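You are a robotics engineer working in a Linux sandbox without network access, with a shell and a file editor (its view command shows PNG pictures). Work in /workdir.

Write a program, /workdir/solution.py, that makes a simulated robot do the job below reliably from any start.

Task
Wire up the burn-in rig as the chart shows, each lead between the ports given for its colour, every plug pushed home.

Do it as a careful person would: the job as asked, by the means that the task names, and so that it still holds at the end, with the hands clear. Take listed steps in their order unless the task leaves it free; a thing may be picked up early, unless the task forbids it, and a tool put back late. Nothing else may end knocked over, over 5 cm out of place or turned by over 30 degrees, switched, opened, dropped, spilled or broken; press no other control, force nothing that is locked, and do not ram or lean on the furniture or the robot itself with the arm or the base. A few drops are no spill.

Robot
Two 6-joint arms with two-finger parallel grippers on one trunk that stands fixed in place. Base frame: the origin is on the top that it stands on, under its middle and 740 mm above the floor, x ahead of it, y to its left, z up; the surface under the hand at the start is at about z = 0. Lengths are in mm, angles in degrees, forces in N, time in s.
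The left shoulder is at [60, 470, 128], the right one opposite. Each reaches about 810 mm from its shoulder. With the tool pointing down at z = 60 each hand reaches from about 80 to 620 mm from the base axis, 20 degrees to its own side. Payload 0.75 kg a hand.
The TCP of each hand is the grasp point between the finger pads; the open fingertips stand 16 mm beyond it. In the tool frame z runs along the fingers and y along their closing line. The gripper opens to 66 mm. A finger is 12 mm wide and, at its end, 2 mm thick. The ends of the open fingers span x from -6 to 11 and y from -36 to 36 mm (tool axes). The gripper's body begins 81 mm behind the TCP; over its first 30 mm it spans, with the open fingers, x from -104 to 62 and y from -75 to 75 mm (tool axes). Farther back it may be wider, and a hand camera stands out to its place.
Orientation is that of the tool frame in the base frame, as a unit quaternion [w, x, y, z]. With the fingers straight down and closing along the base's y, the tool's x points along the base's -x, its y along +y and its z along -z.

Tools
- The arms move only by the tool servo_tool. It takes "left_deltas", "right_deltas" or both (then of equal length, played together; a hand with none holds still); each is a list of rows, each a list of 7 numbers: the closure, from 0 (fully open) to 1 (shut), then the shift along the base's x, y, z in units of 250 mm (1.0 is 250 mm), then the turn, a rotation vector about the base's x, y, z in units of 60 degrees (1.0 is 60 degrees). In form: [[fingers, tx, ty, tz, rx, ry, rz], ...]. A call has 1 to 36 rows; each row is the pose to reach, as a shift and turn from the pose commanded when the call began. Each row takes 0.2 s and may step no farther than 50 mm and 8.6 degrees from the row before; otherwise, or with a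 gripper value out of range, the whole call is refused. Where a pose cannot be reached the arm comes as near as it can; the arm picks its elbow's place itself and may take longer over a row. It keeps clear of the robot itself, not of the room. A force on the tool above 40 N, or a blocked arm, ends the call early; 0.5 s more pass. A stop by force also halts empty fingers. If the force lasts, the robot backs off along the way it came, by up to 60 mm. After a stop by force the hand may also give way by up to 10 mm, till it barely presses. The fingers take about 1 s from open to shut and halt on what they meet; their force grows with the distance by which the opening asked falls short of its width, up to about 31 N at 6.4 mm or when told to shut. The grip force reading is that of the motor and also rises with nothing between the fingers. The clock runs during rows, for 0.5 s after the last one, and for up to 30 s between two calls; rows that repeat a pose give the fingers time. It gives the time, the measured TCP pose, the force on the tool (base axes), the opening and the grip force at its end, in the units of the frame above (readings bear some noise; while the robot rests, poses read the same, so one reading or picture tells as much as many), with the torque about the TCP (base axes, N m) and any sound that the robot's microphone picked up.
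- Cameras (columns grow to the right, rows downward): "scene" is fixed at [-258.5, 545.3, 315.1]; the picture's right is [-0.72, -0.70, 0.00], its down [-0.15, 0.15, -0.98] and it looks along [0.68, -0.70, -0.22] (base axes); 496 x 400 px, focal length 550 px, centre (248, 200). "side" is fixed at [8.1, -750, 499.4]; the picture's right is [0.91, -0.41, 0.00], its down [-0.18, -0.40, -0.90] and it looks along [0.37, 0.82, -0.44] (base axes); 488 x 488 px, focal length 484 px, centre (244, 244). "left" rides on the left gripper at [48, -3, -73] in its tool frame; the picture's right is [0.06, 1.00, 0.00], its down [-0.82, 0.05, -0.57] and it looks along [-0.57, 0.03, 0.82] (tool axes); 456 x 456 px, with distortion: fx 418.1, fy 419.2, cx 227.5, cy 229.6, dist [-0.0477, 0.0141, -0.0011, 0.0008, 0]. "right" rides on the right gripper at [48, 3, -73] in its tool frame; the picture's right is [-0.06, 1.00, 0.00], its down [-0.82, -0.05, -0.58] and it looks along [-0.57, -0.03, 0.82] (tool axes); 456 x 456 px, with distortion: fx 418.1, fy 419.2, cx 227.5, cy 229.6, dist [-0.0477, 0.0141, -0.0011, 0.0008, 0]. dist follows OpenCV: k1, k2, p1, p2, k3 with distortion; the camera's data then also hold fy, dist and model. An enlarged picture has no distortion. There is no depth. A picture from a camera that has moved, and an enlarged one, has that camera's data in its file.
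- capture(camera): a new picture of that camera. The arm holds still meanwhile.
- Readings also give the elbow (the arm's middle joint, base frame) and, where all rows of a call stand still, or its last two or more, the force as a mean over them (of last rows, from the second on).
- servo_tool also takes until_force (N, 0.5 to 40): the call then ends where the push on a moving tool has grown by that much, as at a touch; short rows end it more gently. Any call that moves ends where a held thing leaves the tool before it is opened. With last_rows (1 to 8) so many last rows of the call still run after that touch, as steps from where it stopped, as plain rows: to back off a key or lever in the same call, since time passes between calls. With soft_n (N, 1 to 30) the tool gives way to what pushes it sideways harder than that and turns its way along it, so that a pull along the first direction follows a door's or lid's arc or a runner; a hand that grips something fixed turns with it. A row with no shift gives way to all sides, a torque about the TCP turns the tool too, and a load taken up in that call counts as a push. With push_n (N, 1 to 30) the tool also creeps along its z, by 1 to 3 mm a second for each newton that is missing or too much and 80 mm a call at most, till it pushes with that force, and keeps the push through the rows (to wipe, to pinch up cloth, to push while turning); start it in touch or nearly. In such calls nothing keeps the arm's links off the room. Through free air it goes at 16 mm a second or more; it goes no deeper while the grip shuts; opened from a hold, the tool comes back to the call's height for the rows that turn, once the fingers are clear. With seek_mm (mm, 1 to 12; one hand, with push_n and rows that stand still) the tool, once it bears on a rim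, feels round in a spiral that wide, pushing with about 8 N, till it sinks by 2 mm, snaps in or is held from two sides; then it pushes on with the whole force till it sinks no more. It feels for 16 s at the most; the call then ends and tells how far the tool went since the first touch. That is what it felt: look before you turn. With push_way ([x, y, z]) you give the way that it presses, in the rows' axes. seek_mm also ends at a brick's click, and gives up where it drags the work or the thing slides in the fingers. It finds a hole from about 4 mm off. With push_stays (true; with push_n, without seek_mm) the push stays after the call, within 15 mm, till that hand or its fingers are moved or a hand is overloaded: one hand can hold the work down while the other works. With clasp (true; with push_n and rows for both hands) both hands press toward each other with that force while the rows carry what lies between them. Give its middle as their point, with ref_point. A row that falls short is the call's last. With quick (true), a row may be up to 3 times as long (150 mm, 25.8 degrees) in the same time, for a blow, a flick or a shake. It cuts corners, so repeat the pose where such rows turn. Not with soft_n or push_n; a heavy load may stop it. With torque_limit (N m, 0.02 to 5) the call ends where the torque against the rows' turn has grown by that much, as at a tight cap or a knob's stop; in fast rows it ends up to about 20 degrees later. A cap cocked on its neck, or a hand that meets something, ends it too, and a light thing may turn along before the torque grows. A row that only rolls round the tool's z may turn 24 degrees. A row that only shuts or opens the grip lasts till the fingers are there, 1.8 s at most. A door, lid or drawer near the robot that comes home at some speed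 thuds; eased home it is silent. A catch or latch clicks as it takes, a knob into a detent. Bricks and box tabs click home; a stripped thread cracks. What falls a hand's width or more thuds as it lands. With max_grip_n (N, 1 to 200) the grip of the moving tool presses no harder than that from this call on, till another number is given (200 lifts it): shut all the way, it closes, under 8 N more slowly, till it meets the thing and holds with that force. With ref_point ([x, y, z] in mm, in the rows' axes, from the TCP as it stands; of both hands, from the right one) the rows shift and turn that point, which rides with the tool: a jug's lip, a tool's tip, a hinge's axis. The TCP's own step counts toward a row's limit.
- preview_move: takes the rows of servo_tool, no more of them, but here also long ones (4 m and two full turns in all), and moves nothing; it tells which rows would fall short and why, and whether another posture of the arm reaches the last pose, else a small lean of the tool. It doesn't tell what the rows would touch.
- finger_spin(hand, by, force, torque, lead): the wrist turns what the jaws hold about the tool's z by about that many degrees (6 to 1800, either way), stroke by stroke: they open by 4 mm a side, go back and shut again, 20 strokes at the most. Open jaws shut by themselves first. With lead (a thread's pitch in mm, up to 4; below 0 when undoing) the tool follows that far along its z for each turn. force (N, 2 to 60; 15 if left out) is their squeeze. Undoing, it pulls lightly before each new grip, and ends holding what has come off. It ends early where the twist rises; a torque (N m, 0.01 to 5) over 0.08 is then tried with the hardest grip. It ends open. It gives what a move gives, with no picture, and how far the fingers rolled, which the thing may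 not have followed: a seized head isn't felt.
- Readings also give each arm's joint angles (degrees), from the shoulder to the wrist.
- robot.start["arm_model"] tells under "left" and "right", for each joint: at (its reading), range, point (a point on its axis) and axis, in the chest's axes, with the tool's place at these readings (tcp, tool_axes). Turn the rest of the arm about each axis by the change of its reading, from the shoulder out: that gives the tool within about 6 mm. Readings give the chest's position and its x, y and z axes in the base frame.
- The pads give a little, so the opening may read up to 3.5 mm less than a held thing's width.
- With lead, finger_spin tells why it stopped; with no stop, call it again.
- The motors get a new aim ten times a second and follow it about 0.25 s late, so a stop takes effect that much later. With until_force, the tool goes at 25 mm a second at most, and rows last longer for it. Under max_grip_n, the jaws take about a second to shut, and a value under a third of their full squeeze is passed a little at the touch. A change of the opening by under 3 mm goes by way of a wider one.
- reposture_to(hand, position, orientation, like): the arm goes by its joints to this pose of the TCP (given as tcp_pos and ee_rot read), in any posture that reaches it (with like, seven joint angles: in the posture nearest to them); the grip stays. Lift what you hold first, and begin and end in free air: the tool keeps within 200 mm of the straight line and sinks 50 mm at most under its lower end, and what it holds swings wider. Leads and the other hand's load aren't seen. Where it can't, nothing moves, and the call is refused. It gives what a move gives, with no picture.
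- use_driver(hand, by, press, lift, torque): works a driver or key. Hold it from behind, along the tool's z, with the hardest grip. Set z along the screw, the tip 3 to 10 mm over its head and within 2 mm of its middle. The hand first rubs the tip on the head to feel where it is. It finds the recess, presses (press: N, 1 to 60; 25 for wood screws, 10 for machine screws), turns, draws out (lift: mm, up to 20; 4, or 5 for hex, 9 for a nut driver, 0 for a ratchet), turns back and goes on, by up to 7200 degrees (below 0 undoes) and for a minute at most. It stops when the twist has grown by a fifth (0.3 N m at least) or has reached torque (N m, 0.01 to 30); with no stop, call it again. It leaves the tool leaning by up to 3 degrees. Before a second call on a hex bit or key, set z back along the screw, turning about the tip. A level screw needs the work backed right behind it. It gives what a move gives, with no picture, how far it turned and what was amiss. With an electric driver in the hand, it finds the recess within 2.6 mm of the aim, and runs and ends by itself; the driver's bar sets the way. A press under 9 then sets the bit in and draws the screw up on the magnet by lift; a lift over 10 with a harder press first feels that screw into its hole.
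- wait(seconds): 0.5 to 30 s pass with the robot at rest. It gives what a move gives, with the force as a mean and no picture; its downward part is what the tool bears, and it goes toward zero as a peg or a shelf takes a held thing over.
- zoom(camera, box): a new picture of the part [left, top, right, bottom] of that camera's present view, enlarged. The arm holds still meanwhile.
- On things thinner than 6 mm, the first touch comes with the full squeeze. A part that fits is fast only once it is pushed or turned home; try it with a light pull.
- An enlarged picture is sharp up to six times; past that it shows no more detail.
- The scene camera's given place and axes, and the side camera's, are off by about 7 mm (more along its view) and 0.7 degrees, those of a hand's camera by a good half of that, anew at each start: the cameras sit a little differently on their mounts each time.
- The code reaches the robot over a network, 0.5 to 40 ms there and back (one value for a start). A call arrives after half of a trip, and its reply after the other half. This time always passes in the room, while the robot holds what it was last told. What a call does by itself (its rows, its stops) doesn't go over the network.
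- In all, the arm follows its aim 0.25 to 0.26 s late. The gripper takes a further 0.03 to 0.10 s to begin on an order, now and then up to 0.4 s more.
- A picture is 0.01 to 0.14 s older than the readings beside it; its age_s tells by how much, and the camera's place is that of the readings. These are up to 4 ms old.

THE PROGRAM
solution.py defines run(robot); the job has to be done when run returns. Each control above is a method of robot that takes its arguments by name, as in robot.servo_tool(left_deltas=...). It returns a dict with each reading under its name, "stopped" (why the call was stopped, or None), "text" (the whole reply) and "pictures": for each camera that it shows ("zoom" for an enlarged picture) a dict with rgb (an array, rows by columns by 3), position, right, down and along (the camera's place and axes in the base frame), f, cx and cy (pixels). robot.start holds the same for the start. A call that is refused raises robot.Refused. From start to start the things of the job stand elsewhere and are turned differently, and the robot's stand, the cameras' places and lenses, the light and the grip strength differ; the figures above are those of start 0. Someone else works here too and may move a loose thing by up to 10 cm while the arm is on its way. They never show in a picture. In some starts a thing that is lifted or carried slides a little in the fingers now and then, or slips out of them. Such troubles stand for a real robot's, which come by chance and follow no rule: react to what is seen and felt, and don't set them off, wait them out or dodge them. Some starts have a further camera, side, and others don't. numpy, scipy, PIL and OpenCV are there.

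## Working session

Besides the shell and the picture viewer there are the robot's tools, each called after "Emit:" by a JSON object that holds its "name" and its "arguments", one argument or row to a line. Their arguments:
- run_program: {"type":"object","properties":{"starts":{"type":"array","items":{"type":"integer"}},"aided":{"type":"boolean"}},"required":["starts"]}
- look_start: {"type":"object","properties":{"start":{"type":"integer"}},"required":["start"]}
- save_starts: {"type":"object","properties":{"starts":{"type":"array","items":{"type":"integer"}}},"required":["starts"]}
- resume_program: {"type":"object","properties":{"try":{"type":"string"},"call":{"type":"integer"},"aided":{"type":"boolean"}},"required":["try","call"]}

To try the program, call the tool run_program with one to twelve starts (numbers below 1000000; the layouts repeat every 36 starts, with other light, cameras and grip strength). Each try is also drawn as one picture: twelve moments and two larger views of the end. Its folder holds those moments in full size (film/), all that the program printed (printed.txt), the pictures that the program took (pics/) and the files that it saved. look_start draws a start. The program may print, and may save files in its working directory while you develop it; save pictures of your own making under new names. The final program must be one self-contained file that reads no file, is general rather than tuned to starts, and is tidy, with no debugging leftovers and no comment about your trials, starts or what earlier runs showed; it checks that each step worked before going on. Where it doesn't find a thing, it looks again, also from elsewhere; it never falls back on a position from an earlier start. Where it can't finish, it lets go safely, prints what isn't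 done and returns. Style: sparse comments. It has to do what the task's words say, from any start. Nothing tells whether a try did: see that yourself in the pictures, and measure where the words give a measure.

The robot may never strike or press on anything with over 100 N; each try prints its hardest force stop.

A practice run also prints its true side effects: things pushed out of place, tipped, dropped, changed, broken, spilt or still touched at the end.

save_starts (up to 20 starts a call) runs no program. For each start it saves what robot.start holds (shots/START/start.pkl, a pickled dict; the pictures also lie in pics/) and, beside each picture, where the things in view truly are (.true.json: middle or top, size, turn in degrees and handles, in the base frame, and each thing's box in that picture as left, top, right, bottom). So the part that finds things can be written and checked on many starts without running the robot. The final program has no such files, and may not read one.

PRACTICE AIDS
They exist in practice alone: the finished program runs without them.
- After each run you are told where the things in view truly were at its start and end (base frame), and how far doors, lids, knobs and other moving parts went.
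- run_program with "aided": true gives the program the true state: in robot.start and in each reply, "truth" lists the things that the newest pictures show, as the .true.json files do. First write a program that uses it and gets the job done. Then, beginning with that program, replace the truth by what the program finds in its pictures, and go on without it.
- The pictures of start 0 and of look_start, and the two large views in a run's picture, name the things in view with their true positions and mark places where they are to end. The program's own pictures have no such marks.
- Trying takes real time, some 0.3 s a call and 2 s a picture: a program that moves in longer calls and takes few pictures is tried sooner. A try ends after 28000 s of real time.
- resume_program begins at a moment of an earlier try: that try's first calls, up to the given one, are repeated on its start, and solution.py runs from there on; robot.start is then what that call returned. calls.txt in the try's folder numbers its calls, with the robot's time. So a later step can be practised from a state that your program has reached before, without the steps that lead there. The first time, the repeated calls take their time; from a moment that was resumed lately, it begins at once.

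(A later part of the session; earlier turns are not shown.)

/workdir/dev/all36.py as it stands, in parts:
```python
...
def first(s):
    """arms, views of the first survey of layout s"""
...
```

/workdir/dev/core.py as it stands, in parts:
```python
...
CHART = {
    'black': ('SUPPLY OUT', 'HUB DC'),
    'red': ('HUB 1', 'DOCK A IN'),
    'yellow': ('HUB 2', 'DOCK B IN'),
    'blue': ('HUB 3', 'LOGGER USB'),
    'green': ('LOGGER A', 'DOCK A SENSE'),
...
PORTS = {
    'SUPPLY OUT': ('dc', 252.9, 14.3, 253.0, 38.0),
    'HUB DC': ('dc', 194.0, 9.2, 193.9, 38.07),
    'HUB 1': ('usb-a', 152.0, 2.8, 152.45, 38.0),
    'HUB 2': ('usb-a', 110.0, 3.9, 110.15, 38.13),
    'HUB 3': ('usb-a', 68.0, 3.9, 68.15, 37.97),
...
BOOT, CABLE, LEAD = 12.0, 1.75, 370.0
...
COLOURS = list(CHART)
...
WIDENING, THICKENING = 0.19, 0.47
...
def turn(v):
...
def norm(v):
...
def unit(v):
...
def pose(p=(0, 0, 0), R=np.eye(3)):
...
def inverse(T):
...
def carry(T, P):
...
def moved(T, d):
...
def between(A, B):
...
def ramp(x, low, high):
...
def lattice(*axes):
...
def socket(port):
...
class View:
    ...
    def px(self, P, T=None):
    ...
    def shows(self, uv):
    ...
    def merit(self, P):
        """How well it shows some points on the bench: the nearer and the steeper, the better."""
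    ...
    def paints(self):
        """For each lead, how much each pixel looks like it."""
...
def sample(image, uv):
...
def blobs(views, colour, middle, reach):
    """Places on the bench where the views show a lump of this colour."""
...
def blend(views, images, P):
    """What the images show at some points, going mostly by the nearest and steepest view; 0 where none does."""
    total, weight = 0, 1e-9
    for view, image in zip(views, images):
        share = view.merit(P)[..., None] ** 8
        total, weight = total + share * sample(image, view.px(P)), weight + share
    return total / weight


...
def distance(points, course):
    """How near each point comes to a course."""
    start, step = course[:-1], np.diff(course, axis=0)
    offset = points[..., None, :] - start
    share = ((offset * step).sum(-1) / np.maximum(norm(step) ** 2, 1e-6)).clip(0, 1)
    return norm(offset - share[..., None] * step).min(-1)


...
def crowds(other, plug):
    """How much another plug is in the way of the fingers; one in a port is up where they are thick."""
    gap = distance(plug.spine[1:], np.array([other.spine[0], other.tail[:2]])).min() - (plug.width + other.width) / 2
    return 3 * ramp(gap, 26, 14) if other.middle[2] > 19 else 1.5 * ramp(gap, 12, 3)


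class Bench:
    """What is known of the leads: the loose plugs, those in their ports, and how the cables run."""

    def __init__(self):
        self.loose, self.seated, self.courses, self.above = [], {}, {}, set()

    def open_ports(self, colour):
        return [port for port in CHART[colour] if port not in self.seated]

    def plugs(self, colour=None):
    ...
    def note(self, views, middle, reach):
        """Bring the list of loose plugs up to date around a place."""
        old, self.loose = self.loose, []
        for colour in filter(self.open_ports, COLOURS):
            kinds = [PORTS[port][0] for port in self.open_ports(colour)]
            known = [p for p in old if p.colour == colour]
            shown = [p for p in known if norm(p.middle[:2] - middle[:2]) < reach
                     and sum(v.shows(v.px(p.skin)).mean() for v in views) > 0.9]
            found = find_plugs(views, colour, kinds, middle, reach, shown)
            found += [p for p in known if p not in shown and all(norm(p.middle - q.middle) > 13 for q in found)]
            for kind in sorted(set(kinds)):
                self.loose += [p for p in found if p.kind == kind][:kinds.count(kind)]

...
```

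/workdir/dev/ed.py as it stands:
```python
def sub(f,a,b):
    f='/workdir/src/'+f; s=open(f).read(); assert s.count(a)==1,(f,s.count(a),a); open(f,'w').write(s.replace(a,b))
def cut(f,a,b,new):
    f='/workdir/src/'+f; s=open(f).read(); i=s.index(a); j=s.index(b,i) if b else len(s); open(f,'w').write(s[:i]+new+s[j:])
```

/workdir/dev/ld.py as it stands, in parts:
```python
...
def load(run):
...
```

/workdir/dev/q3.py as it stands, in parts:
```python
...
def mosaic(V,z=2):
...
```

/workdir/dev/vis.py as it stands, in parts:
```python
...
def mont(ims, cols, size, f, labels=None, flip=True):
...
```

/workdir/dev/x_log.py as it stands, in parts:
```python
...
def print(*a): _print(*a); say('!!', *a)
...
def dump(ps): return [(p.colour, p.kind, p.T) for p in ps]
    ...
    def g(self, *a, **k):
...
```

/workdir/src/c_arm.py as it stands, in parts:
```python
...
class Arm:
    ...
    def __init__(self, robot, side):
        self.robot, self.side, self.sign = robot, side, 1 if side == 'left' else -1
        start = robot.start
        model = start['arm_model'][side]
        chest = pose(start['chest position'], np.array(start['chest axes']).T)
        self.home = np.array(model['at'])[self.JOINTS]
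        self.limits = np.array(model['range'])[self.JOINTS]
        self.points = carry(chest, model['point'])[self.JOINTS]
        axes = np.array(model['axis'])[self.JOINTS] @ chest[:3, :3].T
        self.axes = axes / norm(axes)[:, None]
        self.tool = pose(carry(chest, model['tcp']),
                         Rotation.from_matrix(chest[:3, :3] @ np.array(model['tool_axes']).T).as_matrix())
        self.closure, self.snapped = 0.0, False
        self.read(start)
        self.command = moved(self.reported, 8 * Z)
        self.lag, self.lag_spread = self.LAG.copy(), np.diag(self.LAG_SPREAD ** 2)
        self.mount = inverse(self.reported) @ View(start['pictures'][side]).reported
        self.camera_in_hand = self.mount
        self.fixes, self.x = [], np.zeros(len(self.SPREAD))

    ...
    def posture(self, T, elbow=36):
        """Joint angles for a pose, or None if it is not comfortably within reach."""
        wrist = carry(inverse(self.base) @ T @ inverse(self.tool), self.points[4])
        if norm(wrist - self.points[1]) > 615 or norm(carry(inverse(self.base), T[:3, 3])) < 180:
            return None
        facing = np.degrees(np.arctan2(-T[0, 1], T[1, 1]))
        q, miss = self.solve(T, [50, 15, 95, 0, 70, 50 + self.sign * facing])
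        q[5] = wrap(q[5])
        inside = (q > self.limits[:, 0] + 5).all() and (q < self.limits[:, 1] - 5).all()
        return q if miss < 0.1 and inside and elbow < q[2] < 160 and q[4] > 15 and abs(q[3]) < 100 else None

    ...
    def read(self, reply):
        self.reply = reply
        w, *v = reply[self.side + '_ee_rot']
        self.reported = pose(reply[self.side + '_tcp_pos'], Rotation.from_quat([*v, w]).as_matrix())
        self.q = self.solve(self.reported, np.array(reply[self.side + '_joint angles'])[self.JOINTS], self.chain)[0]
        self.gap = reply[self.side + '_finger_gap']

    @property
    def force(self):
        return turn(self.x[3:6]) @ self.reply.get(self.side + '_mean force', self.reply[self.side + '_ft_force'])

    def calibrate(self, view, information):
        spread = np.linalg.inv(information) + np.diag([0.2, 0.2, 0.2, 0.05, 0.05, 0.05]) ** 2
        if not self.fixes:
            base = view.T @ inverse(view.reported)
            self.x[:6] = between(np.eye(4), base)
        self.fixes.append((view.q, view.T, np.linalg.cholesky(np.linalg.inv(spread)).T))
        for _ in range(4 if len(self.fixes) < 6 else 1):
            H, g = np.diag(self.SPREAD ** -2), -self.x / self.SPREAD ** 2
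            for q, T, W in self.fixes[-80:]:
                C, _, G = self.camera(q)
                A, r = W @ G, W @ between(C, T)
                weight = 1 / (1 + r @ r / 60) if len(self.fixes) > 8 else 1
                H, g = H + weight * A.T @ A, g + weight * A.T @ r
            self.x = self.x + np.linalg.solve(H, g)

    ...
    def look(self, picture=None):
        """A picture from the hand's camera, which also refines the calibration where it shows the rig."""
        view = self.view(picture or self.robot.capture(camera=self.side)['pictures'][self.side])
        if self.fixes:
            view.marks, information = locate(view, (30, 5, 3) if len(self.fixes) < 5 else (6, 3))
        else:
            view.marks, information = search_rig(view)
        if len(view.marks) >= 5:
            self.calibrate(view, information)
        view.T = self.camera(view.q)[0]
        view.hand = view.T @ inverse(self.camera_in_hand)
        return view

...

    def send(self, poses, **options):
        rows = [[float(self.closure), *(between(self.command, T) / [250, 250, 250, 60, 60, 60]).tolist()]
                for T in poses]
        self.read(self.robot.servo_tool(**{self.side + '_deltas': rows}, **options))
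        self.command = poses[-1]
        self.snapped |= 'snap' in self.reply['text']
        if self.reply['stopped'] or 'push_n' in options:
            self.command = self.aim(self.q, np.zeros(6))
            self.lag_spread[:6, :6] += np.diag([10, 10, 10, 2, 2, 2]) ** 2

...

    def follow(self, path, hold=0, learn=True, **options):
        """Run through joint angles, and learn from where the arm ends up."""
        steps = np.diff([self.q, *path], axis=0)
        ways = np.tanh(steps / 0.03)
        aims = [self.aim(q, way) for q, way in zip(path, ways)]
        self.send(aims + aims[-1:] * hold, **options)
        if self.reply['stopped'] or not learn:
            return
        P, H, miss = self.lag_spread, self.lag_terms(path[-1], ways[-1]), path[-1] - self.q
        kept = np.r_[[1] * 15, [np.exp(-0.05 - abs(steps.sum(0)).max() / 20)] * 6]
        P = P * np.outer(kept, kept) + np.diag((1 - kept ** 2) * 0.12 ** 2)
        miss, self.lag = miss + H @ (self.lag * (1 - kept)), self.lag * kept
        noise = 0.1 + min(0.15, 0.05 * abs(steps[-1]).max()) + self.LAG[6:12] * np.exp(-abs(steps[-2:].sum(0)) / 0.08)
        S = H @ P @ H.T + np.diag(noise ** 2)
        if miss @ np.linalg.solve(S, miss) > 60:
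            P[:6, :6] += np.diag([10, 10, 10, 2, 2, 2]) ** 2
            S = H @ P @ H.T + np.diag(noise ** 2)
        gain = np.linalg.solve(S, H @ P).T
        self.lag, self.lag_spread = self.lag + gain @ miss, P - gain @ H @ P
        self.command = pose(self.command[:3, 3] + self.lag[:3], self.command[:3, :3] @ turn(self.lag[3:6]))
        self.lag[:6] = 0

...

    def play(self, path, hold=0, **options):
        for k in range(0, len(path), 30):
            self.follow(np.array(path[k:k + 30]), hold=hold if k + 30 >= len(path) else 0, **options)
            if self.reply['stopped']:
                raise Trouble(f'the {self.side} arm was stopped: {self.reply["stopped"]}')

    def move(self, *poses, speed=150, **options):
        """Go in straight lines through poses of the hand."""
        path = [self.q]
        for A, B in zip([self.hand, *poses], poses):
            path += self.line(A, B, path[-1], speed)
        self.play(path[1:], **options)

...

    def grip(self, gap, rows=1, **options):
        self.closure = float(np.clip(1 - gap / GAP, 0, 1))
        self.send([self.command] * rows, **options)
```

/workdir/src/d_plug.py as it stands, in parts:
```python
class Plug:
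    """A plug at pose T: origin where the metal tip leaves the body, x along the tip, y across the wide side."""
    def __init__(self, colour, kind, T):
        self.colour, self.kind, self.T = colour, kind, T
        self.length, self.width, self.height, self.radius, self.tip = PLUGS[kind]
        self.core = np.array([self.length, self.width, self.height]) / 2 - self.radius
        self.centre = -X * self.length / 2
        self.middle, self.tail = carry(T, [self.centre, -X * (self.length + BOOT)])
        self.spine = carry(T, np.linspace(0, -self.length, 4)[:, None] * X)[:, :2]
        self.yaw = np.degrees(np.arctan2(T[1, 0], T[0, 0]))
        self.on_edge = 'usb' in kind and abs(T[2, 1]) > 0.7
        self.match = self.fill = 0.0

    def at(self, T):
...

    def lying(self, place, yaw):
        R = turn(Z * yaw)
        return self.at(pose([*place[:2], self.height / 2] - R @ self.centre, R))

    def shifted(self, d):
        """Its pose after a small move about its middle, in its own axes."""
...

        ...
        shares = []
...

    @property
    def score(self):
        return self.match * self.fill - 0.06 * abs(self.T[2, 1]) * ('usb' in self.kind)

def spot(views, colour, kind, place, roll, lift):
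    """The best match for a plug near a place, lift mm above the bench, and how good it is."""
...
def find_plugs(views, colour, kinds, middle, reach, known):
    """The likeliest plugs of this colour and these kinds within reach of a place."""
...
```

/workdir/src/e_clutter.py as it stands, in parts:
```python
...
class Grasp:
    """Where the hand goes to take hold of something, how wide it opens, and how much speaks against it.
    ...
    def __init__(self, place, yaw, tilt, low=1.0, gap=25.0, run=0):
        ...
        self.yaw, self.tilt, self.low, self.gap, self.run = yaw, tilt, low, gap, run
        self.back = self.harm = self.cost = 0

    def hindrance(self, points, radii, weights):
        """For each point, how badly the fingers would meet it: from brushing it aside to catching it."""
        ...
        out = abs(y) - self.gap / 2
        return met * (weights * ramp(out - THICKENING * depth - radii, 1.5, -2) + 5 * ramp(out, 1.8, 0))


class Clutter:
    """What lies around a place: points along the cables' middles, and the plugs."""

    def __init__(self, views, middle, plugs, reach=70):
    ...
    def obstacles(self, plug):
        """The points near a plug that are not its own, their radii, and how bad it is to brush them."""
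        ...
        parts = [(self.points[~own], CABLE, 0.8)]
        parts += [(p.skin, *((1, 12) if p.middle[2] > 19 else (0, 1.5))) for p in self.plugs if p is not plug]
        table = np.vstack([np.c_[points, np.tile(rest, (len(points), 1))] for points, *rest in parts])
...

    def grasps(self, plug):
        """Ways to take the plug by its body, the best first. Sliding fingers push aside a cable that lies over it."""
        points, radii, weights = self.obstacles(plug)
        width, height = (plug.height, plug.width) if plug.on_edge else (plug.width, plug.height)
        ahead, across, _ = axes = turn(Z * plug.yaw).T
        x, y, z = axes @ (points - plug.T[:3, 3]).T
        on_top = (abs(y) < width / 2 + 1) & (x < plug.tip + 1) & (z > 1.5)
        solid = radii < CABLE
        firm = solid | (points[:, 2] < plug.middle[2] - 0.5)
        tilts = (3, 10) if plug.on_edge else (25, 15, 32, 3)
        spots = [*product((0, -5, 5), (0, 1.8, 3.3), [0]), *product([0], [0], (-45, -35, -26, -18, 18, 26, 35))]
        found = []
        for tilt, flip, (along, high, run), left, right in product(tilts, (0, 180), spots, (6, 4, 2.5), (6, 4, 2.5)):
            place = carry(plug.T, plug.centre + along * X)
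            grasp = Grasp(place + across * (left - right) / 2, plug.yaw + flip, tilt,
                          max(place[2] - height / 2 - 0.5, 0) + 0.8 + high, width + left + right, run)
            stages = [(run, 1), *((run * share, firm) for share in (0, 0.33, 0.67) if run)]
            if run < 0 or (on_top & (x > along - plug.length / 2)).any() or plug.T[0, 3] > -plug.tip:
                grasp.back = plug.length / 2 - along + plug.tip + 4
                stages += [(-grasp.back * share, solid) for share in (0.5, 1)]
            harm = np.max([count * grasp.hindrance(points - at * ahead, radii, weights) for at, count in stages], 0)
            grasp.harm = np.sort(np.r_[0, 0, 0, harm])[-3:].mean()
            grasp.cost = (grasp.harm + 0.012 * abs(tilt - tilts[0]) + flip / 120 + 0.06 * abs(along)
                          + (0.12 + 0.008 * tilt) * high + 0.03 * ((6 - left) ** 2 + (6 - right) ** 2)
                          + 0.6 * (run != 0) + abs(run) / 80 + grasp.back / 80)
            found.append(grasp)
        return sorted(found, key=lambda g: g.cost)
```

```bash
cd /workdir; cat > src/f_bench.py <<'E'
def blend(views, images, P):
    """What the images show at some points, going mostly by the nearest and steepest view; 0 where none does."""
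    total, weight = 0, 1e-9
    for view, image in zip(views, images):
        share = view.merit(P)[..., None] ** 8
        total, weight = total + share * sample(image, view.px(P)), weight + share
    return total / weight


def trace(views, plugs):
    """Points along the cable from one plug to the other, by way of its farthest bend."""
    grid = lattice(np.arange(-420, -4, 2), np.arange(-450, 470, 2), [0])[:, :, 0]
    node, grid = np.arange(grid[..., 0].size).reshape(grid.shape[:2]), grid.reshape(-1, 3)
    away = np.array([norm((grid - p.tail)[:, :2]) for p in plugs])
    grid[:, 2] = np.max([np.interp(d, [0, 40, 110], [p.tail[2], 0.75 * p.tail[2], 2.5]) for d, p in zip(away, plugs)], 0)
    own, bare = blend(views, [np.dstack([v.paints[plugs[0].colour], v.bare]) for v in views], grid).T
    cost = 0.1 + 2 * (1 - own) ** 2 + 25 * bare ** 4
    i = np.concatenate([n.ravel() for n in (node[:-1], node[:, :-1], node[:-1, :-1], node[:-1, 1:])])
    j = np.concatenate([n.ravel() for n in (node[1:], node[:, 1:], node[1:, 1:], node[1:, :-1])])

    def ways_to(end):
        graph = coo_matrix(((cost[i] + cost[j]) / 2 * norm(grid[i] - grid[j]), (i, j)), [len(cost)] * 2)
        return dijkstra(graph, directed=False, indices=end, return_predecessors=True)

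    ends, legs = away.argmin(1), []
    bend = (away.min(0) - 0.7 * sum(ways_to(end)[0] for end in ends)).argmax()
    for end in ends:
        onward, leg = ways_to(end)[1], [bend]
        while leg[-1] != end:
            leg.append(onward[leg[-1]])
        cost += ndimage.binary_dilation(np.isin(node, leg), np.ones((3, 3))).ravel()
        legs.append(grid[leg])
    return np.vstack([legs[0][:0:-1], legs[1]])


def evened(points):
    """A cable's course on the bench, in equal steps."""
    points = ndimage.gaussian_filter1d(points[:, :2], 1.5, axis=0, mode='nearest')
    length = np.r_[0, np.cumsum(norm(np.diff(points, axis=0)))]
    return np.transpose([np.interp(np.linspace(0, length[-1], 37), length, x) for x in points.T])


def wedge(a, b):
    return a[..., 0] * b[..., 1] - a[..., 1] * b[..., 0]


def crossings(a, b):
    """Where two courses cross, and in which sense."""
    da, db, offset = np.diff(a, axis=0)[:, None], np.diff(b, axis=0), b[:-1] - a[:-1, None]
    sense = wedge(da, db) + 1e-9
    s, t = wedge(offset, db) / sense, wedge(offset, da) / sense
    hit = (s >= 0) & (s < 1) & (t >= 0) & (t < 1)
    return (a[:-1, None] + s[..., None] * da)[hit], np.sign(sense[hit])


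def distance(points, course):
    """How near each point comes to a course."""
    start, step = course[:-1], np.diff(course, axis=0)
    offset = points[..., None, :] - start
    share = ((offset * step).sum(-1) / np.maximum((step * step).sum(-1), 1e-6)).clip(0, 1)
    return norm(offset - share[..., None] * step).min(-1)


def crowds(other, plug):
    """How much another plug is in the way of the fingers; one in a port is up where they are thick."""
    widths = (plug.width + other.width) / 2
    if norm(other.middle - plug.middle) > 60:
        return 0
    if other.port:
        return 2.5 * ramp(abs(other.middle[1] - plug.middle[1]) - widths, 26, 12) * ramp(plug.middle[0], -62, -38)
    return 1.5 * ramp(distance(plug.spine[1:], np.array([other.spine[0], other.tail[:2]])).min() - widths, 11, 2)


class Lead:
    """A lead as it lies or would lie: its two plugs and the course of its cable from the first to the second."""

    def __init__(self, plugs, course, strain=0.0):
        self.colour, self.plugs, self.course, self.strain = plugs[0].colour, plugs, course, strain
        self.loose, self.bend = [p for p in plugs if not p.port], course[len(course) // 2]

    def after(self, plug, goal):
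        """The lead once a plug has been moved. The springy cable settles into an arch, with loose plugs in line."""
        plugs = [goal if p is plug else p for p in self.plugs]
        tails, k = np.array([p.tail[:2] for p in plugs]), plugs.index(goal)
        mate, chord = plugs[1 - k], tails[1] - tails[0]
        span = np.clip(norm(chord), 20, LEAD - 25)
        if not mate.port:
            tails[1 - k] = tails[k] + span * unit(tails[1 - k] - tails[k])
        bulge = unit(chord)[::-1] * [-1, 1] * np.sign(wedge(self.course[-1] - self.course[0], self.bend - self.course[0]))
        twist, height = ramp(bulge[0], -0.2, 0.4), np.sqrt((LEAD - 14) ** 2 - span ** 2) / 2
        u = np.linspace(-1, 1, 150)[:, None]
        course = evened(np.linspace(*tails, 150) + (bulge if twist < 1 else -bulge) * height * (1 - abs(u) ** (1 + 260 / span)))
        plugs = [p if p.port else p.lying(tail, tail - near) for p, tail, near in zip(plugs, tails, course[[7, -8]])]
        return Lead(plugs, course, 2.5 * twist + 1.5 * ramp(norm(chord), LEAD - 80, LEAD + 10) + crowds(goal, mate) * (not mate.port))

    @cached_property
    def ways(self):
        """Each way to plug it in, the best first: what speaks against it, the moves, and the lead as it ends up."""
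        found = []
        for plug, port in product(self.loose, CHART[self.colour]):
            if plug.kind == PORTS[port][0] and port not in [p.port for p in self.plugs]:
                lead = self.after(plug, seated_in(port))
                found += [(lead.strain + cost, [(plug, port), *moves], end) for cost, moves, end in lead.ways]
        return sorted(found, key=lambda way: way[0]) or [(0, [], self)]

    def hinders(self, plug):
        return 1.5 * ramp(distance(plug.spine, self.course), 20, 6).mean() + sum(crowds(p, plug) for p in self.plugs)


def drag(lead, outcome, net, count):
    """How badly a loose lead is disturbed when one that passes under it is drawn away."""
    return (0.6 * min(count, 2) + 0.1 * count + 1.5 * abs(net)) * ramp(norm(outcome.bend - lead.bend), 10, 160)


@lru_cache(512)
def clash(first, second, net, count):
    """What speaks against finishing one lead before another, under which it passes count times, net times on balance."""
    done = first.ways[0][2]
    senses = crossings(done.course, second.course)[1]
    far = ramp(norm(done.bend - second.ways[0][2].bend), 180, 330)
    covered = sum(map(done.hinders, second.loose))
    linked = 1 if senses.sum() != net else min(0.3 * (len(senses) > 0) + 0.3 * covered, 1)
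    return sum(map(second.hinders, first.loose)) + drag(first, done, net, count) + covered + (0.3 + 3.5 * far) * linked


@lru_cache
def orders(n):
    """All orders of n things, and for each which thing comes before which."""
    orders = np.array(list(permutations(range(n))))
    ranks = orders.argsort(1)
    return orders, ranks[:, :, None] < ranks[:, None, :]


class Layout:
    """All the leads by colour. under[a, b] tells how often lead a passes under lead b: on balance, and in all."""

    def __init__(self, leads, under):
        self.leads, self.under = leads, under

    def others(self, lead):
        return [other for other in self.leads.values() if other.colour != lead.colour]

    def after(self, lead):
        """The layout once a lead has been brought to lie like this, its plug carried over all the others."""
        under = self.under.copy()
        for other in self.others(lead):
            (net, count), senses = under[lead.colour, other.colour], crossings(lead.course, other.course)[1]
            under[other.colour, lead.colour] = net - senses.sum(), max(len(senses) - count, abs(net - senses.sum()))
        return Layout({**self.leads, lead.colour: lead}, under)

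    @cached_property
    def outlook(self):
        """For each unfinished lead, how much the leads get in each other's way in the best order that begins with it."""
        todo = [lead for lead in self.leads.values() if lead.loose]
        table = {a: [clash(a, b, *self.under[a.colour, b.colour]) if a is not b else 0 for b in todo]
                 for a in self.leads.values()}
        sequences, before = orders(len(todo))
        costs = (before * [table[a] for a in todo]).sum((1, 2)) + sum(sum(table[a]) for a in table if not a.loose)
        return {lead: costs[sequences[:, 0] == k].min() for k, lead in enumerate(todo)}

    def best_place(self, plug, shifts, surcharge):
        """The best place to lay a plug, and what it would gain. The dear surcharge is found only where it may matter."""
        lead, options = self.leads[plug.colour], []
        for tail in plug.tail[:2] + shifts:
            if -270 < tail[0] < -70 and -290 < tail[1] < 350:
                new = lead.after(plug, plug.lying(tail, X))
                laid, others = new.plugs[lead.plugs.index(plug)], self.others(lead)
                if new.strain < 2:
                    cost = (min(self.after(new).outlook.values()) + new.ways[0][0] + new.strain
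                            + sum(drag(lead, new, *self.under[lead.colour, o.colour]) for o in others if o.loose)
                            + 0.5 * sum(o.hinders(laid) for o in others)
                            + sum((p.yaw / 100) ** 2 for p in new.loose) + norm(tail - plug.tail[:2]) / 600)
                    options.append((cost, laid))
        best = np.inf, None
        for cost, laid in sorted(options, key=lambda option: option[0]):
            if cost < best[0]:
                best = min(best, (cost + surcharge(laid), laid), key=lambda option: option[0])
        return min(self.outlook.values()) + min(lead.ways[0][0], 0.5) - best[0], best[1]


class Bench:
    """What is known of the leads: the loose plugs, those in their ports, and how the cables run."""

    def __init__(self):
        self.loose, self.seated, self.courses = [], {}, {}
        self.under = dict.fromkeys(permutations(COLOURS, 2), (0, 0))

    def open_ports(self, colour):
        return [port for port in CHART[colour] if port not in self.seated]

    def plugs(self, colour=None):
        return [p for p in [*self.seated.values(), *self.loose] if colour in (None, p.colour)]

    def missing(self):
        return [colour for colour in COLOURS if len(self.plugs(colour)) < 2]

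    def note(self, views, middle, reach):
        """Bring the list of loose plugs up to date around a place."""
        old, self.loose = self.loose, []
        for colour in filter(self.open_ports, COLOURS):
            kinds = [PORTS[port][0] for port in self.open_ports(colour)]
            known = [p for p in old if p.colour == colour]
            shown = [p for p in known if norm(p.middle[:2] - middle[:2]) < reach
                     and sum(v.shows(v.px(p.skin)).mean() for v in views) > 0.9]
            found = [p for p in find_plugs(views, colour, kinds, middle, reach, shown)
                     if p.score > (0.45 if any(norm(p.middle - q.middle) < 5 for q in shown) else 0.55)]
            rated = [(p.score, p) for p in found]
            rated += [(0.7 * p.score, p) for p in known if p not in shown and all(norm(p.middle - q.middle) > 9 for q in found)]
            rated.sort(key=lambda entry: -entry[0])
            for kind in sorted(set(kinds)):
                self.loose += [p for _, p in rated if p.kind == kind][:kinds.count(kind)]

    def follow_cables(self, views):
        """Trace every lead whose ends are known, and see which is on top where they cross."""
        traces = {colour: trace(views, self.plugs(colour)) for colour in COLOURS if colour not in self.missing()}
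        self.courses = {colour: evened(points) for colour, points in traces.items()}

        def hidden(a, b, places):
            own, foreign = blend(views, [np.dstack([v.paints[a], v.paints[b]]) for v in views], traces[a]).T
            return 1 / (1 + (norm(traces[a][:, :2] - places[:, None]) / 8) ** 3) @ np.maximum(foreign - own + 0.3 * foreign, 0)

        self.under = dict.fromkeys(self.under, (0, 0))
        for a, b in permutations(traces, 2):
            places, senses = crossings(self.courses[a], self.courses[b])
            if len(places):
                below = hidden(a, b, places) > hidden(b, a, places)
                self.under[a, b] = senses[below].sum(), below.sum()

    def layout(self):
        """The leads as they lie now. One whose cable has not been traced is taken to run straight back from a plug."""
        leads = {}
        for colour in filter(self.plugs, COLOURS):
            plugs = self.plugs(colour)
            course = self.courses.get(colour, plugs[0].tail[:2] - np.linspace(0, 100, 37)[:, None] * plugs[0].T[:2, 0])
            if len(plugs) == 1:
                plugs.append(plugs[0].lying(max(course[[0, -1]], key=lambda end: norm(end - plugs[0].tail[:2])), X))
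                plugs[1].port = 'unknown'
            if norm([p.tail[:2] for p in plugs] - course[[0, -1]]).sum() > norm([p.tail[:2] for p in plugs] - course[[-1, 0]]).sum():
                plugs.reverse()
            leads[colour] = Lead(plugs, course)
        return Layout(leads, self.under)

    def move(self, plug, goal):
        layout = self.layout()
        lead = layout.leads[plug.colour].after(plug, goal)
        self.courses[plug.colour], self.under = lead.course, layout.after(lead).under
        self.loose = [p for p in self.loose if p.colour != plug.colour] + lead.loose
        if goal.port:
            self.seated[goal.port] = goal


E
cd dev; python3 - <<'E'
from ed import *
f='d_plug.py'
sub(f,"        self.match = self.fill = 0.0\n","        self.match, self.fill, self.port = 0.0, 0.0, None\n")
cut(f,"    def lying(","    def shifted(",'''    def lying(self, tail, heading):
        R = turn(Z * np.degrees(np.arctan2(heading[1], heading[0])))
        return self.at(pose([*tail, self.height / 2] + R[:, 0] * (self.length + BOOT), R))

''')
sub(f,"def spot(",'''def seated_in(port):
    plug = Plug(next(c for c in COLOURS if port in CHART[c]), PORTS[port][0], socket(port))
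    plug.port = port
    return plug


def spot(''')
f='c_arm.py'
sub(f,"if norm(wrist - self.points[1]) > 615 or norm(carry(inverse(self.base), T[:3, 3])) < 180:","if norm(wrist - self.points[1]) > 615 or norm(wrist[:2]) < 115 or carry(inverse(self.base), T[:3, 3])[0] < 120:")
sub(f,"elbow < q[2] < 160","elbow < q[2] < 150")
cut(f,"    def send(","        if self.reply['stopped'] or 'push_n'",'''    def send(self, poses):
        """Command poses one after the other, in steps that the servo allows."""
        rows = []
        for A, B in zip([self.command, *poses], poses):
            d = between(A, B)
            n = 1 + int(max(norm(d[:3]) / 49, norm(d[3:]) / 8.2))
            rows += [between(self.command, moved(A, d * k / n)) / [250, 250, 250, 60, 60, 60] for k in range(1, n + 1)]
        rows = np.array(rows[:36])
        self.read(self.robot.servo_tool(**{self.side + '_deltas': [[float(self.closure), *row] for row in rows.tolist()]}))
        self.command = moved(self.command, rows[-1] * [250, 250, 250, 60, 60, 60])
''')
sub(f," or 'push_n' in options:",":")
sub(f,"self.closure, self.snapped = 0.0, False","self.closure, self.heard = 0.0, set()")
sub(f,'''        self.gap = reply[self.side + '_finger_gap']
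''','''        self.gap = reply[self.side + '_finger_gap']
        self.listen(reply)

    def listen(self, reply):
        """A plug snaps as it goes home and pops as it comes out."""
        for line in reply.get('text', '').splitlines():
            self.heard |= {sound for sound in ('snap', 'pop') if line.startswith('heard') and sound in line}
        return reply
''')
sub(f,"self.robot.capture(camera=self.side)['pictures']","self.listen(self.robot.capture(camera=self.side))['pictures']")
s=open('/workdir/src/'+f).read()
s=s.replace("def follow(self, path, hold=0, learn=True, **options):","def follow(self, path, hold, learn):").replace("self.send(aims + aims[-1:] * hold, **options)","self.send(aims + aims[-1:] * hold)")
s=s.replace("def play(self, path, hold=0, **options):","def play(self, path, hold=0, learn=True):").replace("hold=hold if k + 30 >= len(path) else 0, **options)","hold if k + 30 >= len(path) else 0, learn)")
s=s.replace("def move(self, *poses, speed=150, **options):","def move(self, *poses, speed=150, hold=0, learn=True):").replace("self.play(path[1:], **options)","self.play(path[1:], hold, learn)")
s=s.replace("def grip(self, gap, rows=1, **options):","def grip(self, gap):").replace("self.send([self.command] * rows, **options)","self.send([self.command])")
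open('/workdir/src/'+f,'w').write(s)
cut(f,"    @property\n    def force","    def calibrate","")
f='e_clutter.py'
sub(f,"self.back = self.harm = self.cost = 0","self.firm, self.back, self.harm, self.cost = True, 0, 0, 0")
cut(f,"        return met * (weights","\n\nclass Clutter",'''        caught = ramp(out + 2 * (radii == 0), 1.8, 0)
        return met * (weights * ramp(out - THICKENING * depth - radii, 1.5, -2) + 5 * caught)
''')
sub(f,"if p.middle[2] > 19 else","if p.port else")
cut(f,"    def grasps(",None,'''    def grasps(self, plug):
        """Ways to take the plug, the best first: firmly by its body, or by its boot, just to shift it."""
        points, radii, weights = self.obstacles(plug)
        width, height = (plug.height, plug.width) if plug.on_edge else (plug.width, plug.height)
        ahead, across, _ = axes = turn(Z * plug.yaw).T
        x, y, z = axes @ (points - plug.T[:3, 3]).T
        on_top = (abs(y) < width / 2 + 1) & (x < plug.tip + 1) & (z > 1.5)
        solid = radii < CABLE
        low = solid | (points[:, 2] < plug.middle[2] - 0.5)
        tilts, boot = (3, 10) if plug.on_edge else (25, 15, 32, 3), -plug.length / 2 - 9
        spots = [*product((0, -5, 5), (0, 1.8, 3.3), [0]), *product([0], [0], (-45, -35, -26, -18, 18, 26, 35)), (boot, 0, 0)]
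        found = []
        for tilt, flip, (along, high, run), left, right in product(tilts, (0, 180), spots, *[(6, 4, 2.5, 0.7)] * 2):
            place = carry(plug.T, plug.centre + along * X)
            grasp = Grasp(place + across * (left - right) / 2, plug.yaw + flip, tilt,
                          max(place[2] - height / 2 - 0.5, 0) + 0.8 + high, (width if along > boot else 5) + left + right, run)
            stages = [(run, 1), *((run * share, low) for share in (0, 0.33, 0.67) if run)]
            if run < 0 or (on_top & (x > along - plug.length / 2)).any() or plug.T[0, 3] > -plug.tip:
                grasp.back = (plug.length / 2 - along + plug.tip + 4) if along > boot else 15
                stages += [(-grasp.back * share, solid) for share in (0.5, 1)]
            harm = np.max([count * grasp.hindrance(points - at * ahead, radii, weights) for at, count in stages], 0)
            grasp.firm, grasp.harm = along > boot, np.sort(np.r_[0, 0, 0, harm])[-3:].mean()
            grasp.cost = (grasp.harm + 0.012 * abs(tilt - tilts[0]) + flip / 120 + 0.06 * abs(along)
                          + (0.12 + 0.008 * tilt) * high + 0.03 * ((6 - left) ** 2 + (6 - right) ** 2)
                          + 0.6 * (run != 0) + abs(run) / 80 + grasp.back / 80)
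            found.append(grasp)
        return sorted(found, key=lambda g: g.cost)


''')
E
cat > s3.py <<'E'
from all36 import *
from multiprocessing import Pool
def one(s):
    arms,V=first(s); B=Bench(); B.note(V,[-200,10],460); B.follow_cables(V)
    return s,(arms,B)
if __name__=='__main__':
    R=dict(Pool(2).map(one,range(36),1)); pickle.dump(R,open('bench36.pkl','wb'))
    for s,(a,B) in R.items(): print(s,B.missing() or '',[round(float(p.score),2) for p in B.loose if p.score<.7] or '',[(c,int(norm(np.diff(k,axis=0)).sum())) for c,k in B.courses.items() if abs(norm(np.diff(k,axis=0)).sum()-365)>25] or '',*[f'{a[:3]}<{b[:3]}{n:+.0f}/{c}' for (a,b),(n,c) in B.under.items() if c])
E
./mk.sh dev/x_log.py; time OMP_NUM_THREADS=1 python3 s3.py
```

```text
0   
1   [('white', 297)] blu<whi+1/1
2    bla<yel+1/1 yel<bla+1/1 gre<red-1/1
3    bla<yel+0/2 yel<bla+0/2
4 ['white']  
5   
6    bla<yel+0/2 gre<red+1/1
7    yel<bla-1/1
8  [0.65]  bla<yel+0/2 red<blu+1/1 red<gre+1/1 blu<red+1/1
9    blu<red+0/2
10    blu<red+0/2
11    gre<red+0/2
12    red<gre+0/2 blu<whi+2/2 whi<blu+2/2
13    bla<gre+0/2 red<gre+0/2
14   
15    blu<whi+1/1 whi<blu+1/1
16    bla<gre-1/1 blu<whi+0/2
17   
18    red<whi-1/1 blu<red+1/3 whi<red-1/1
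19    bla<yel-1/1 red<blu-1/3
20    bla<yel+0/2 blu<red+0/2
21   
22    bla<gre+0/2 red<gre-1/1 gre<red-1/1
23    red<gre+1/1 gre<red+1/1
24    bla<yel-1/1 gre<yel-1/1
25    red<blu+1/3 blu<red+1/1 gre<bla+0/2
26    gre<bla+0/2
27    bla<yel-1/1
28    red<gre+0/2 yel<bla+0/2
29   [('white', 330)] bla<yel-1/3 yel<bla-1/1 blu<red+0/2
30    bla<yel+1/1 bla<gre-1/1 yel<bla+1/1 yel<gre-1/1 gre<yel-1/1
31    bla<gre-1/1 blu<whi+0/2 gre<bla-1/1
32   [('white', 293)] bla<yel+1/1 yel<bla+1/1
33   [('blue', 290)] bla<yel+0/2 yel<bla+0/2
34    yel<bla+0/2
35    bla<yel+1/3 yel<bla+1/1
real	3m35.840s
user	6m47.088s
sys	0m12.690s
```

```bash
cd /workdir/dev; cat > s4.py <<'E'
from all36 import *
R=pickle.load(open('bench36.pkl','rb')); ims=[]; SS=list(map(int,sys.argv[1:]))
for s in SS:
    arms,V=first(s); im=np.ascontiguousarray((mosaic(V,3)*1.2).clip(0,255).astype(np.uint8)); B=R[s][1]
    for c,p in B.courses.items():
        for q in at(p): cv2.circle(im,tuple(q),1,(255,0,255),-1)
    ims.append(im[30:,70:-80][::-1,::-1])
    if s==4: print([(p.middle,p.match,p.fill) for p in find_plugs(V,'white',['jack']*2,[-200,10],460,[])], blobs(V,'white',[-200,10],460))
mont(ims,3,(650,355),'sv',SS)
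E
python3 s4.py 4 12 18 24 1 32
```

```text
[(array([ -60.12, -280.79,    4.27]), np.float64(0.8620829385926857), np.float64(0.9846361107862565)), (array([ -44.5 , -325.22,    8.29]), np.float64(0.8323041582357524), np.float64(0.5780515521501949))] [[ -58.5 -280.5    5. ]
 [ -52.5 -327.     5. ]]
```

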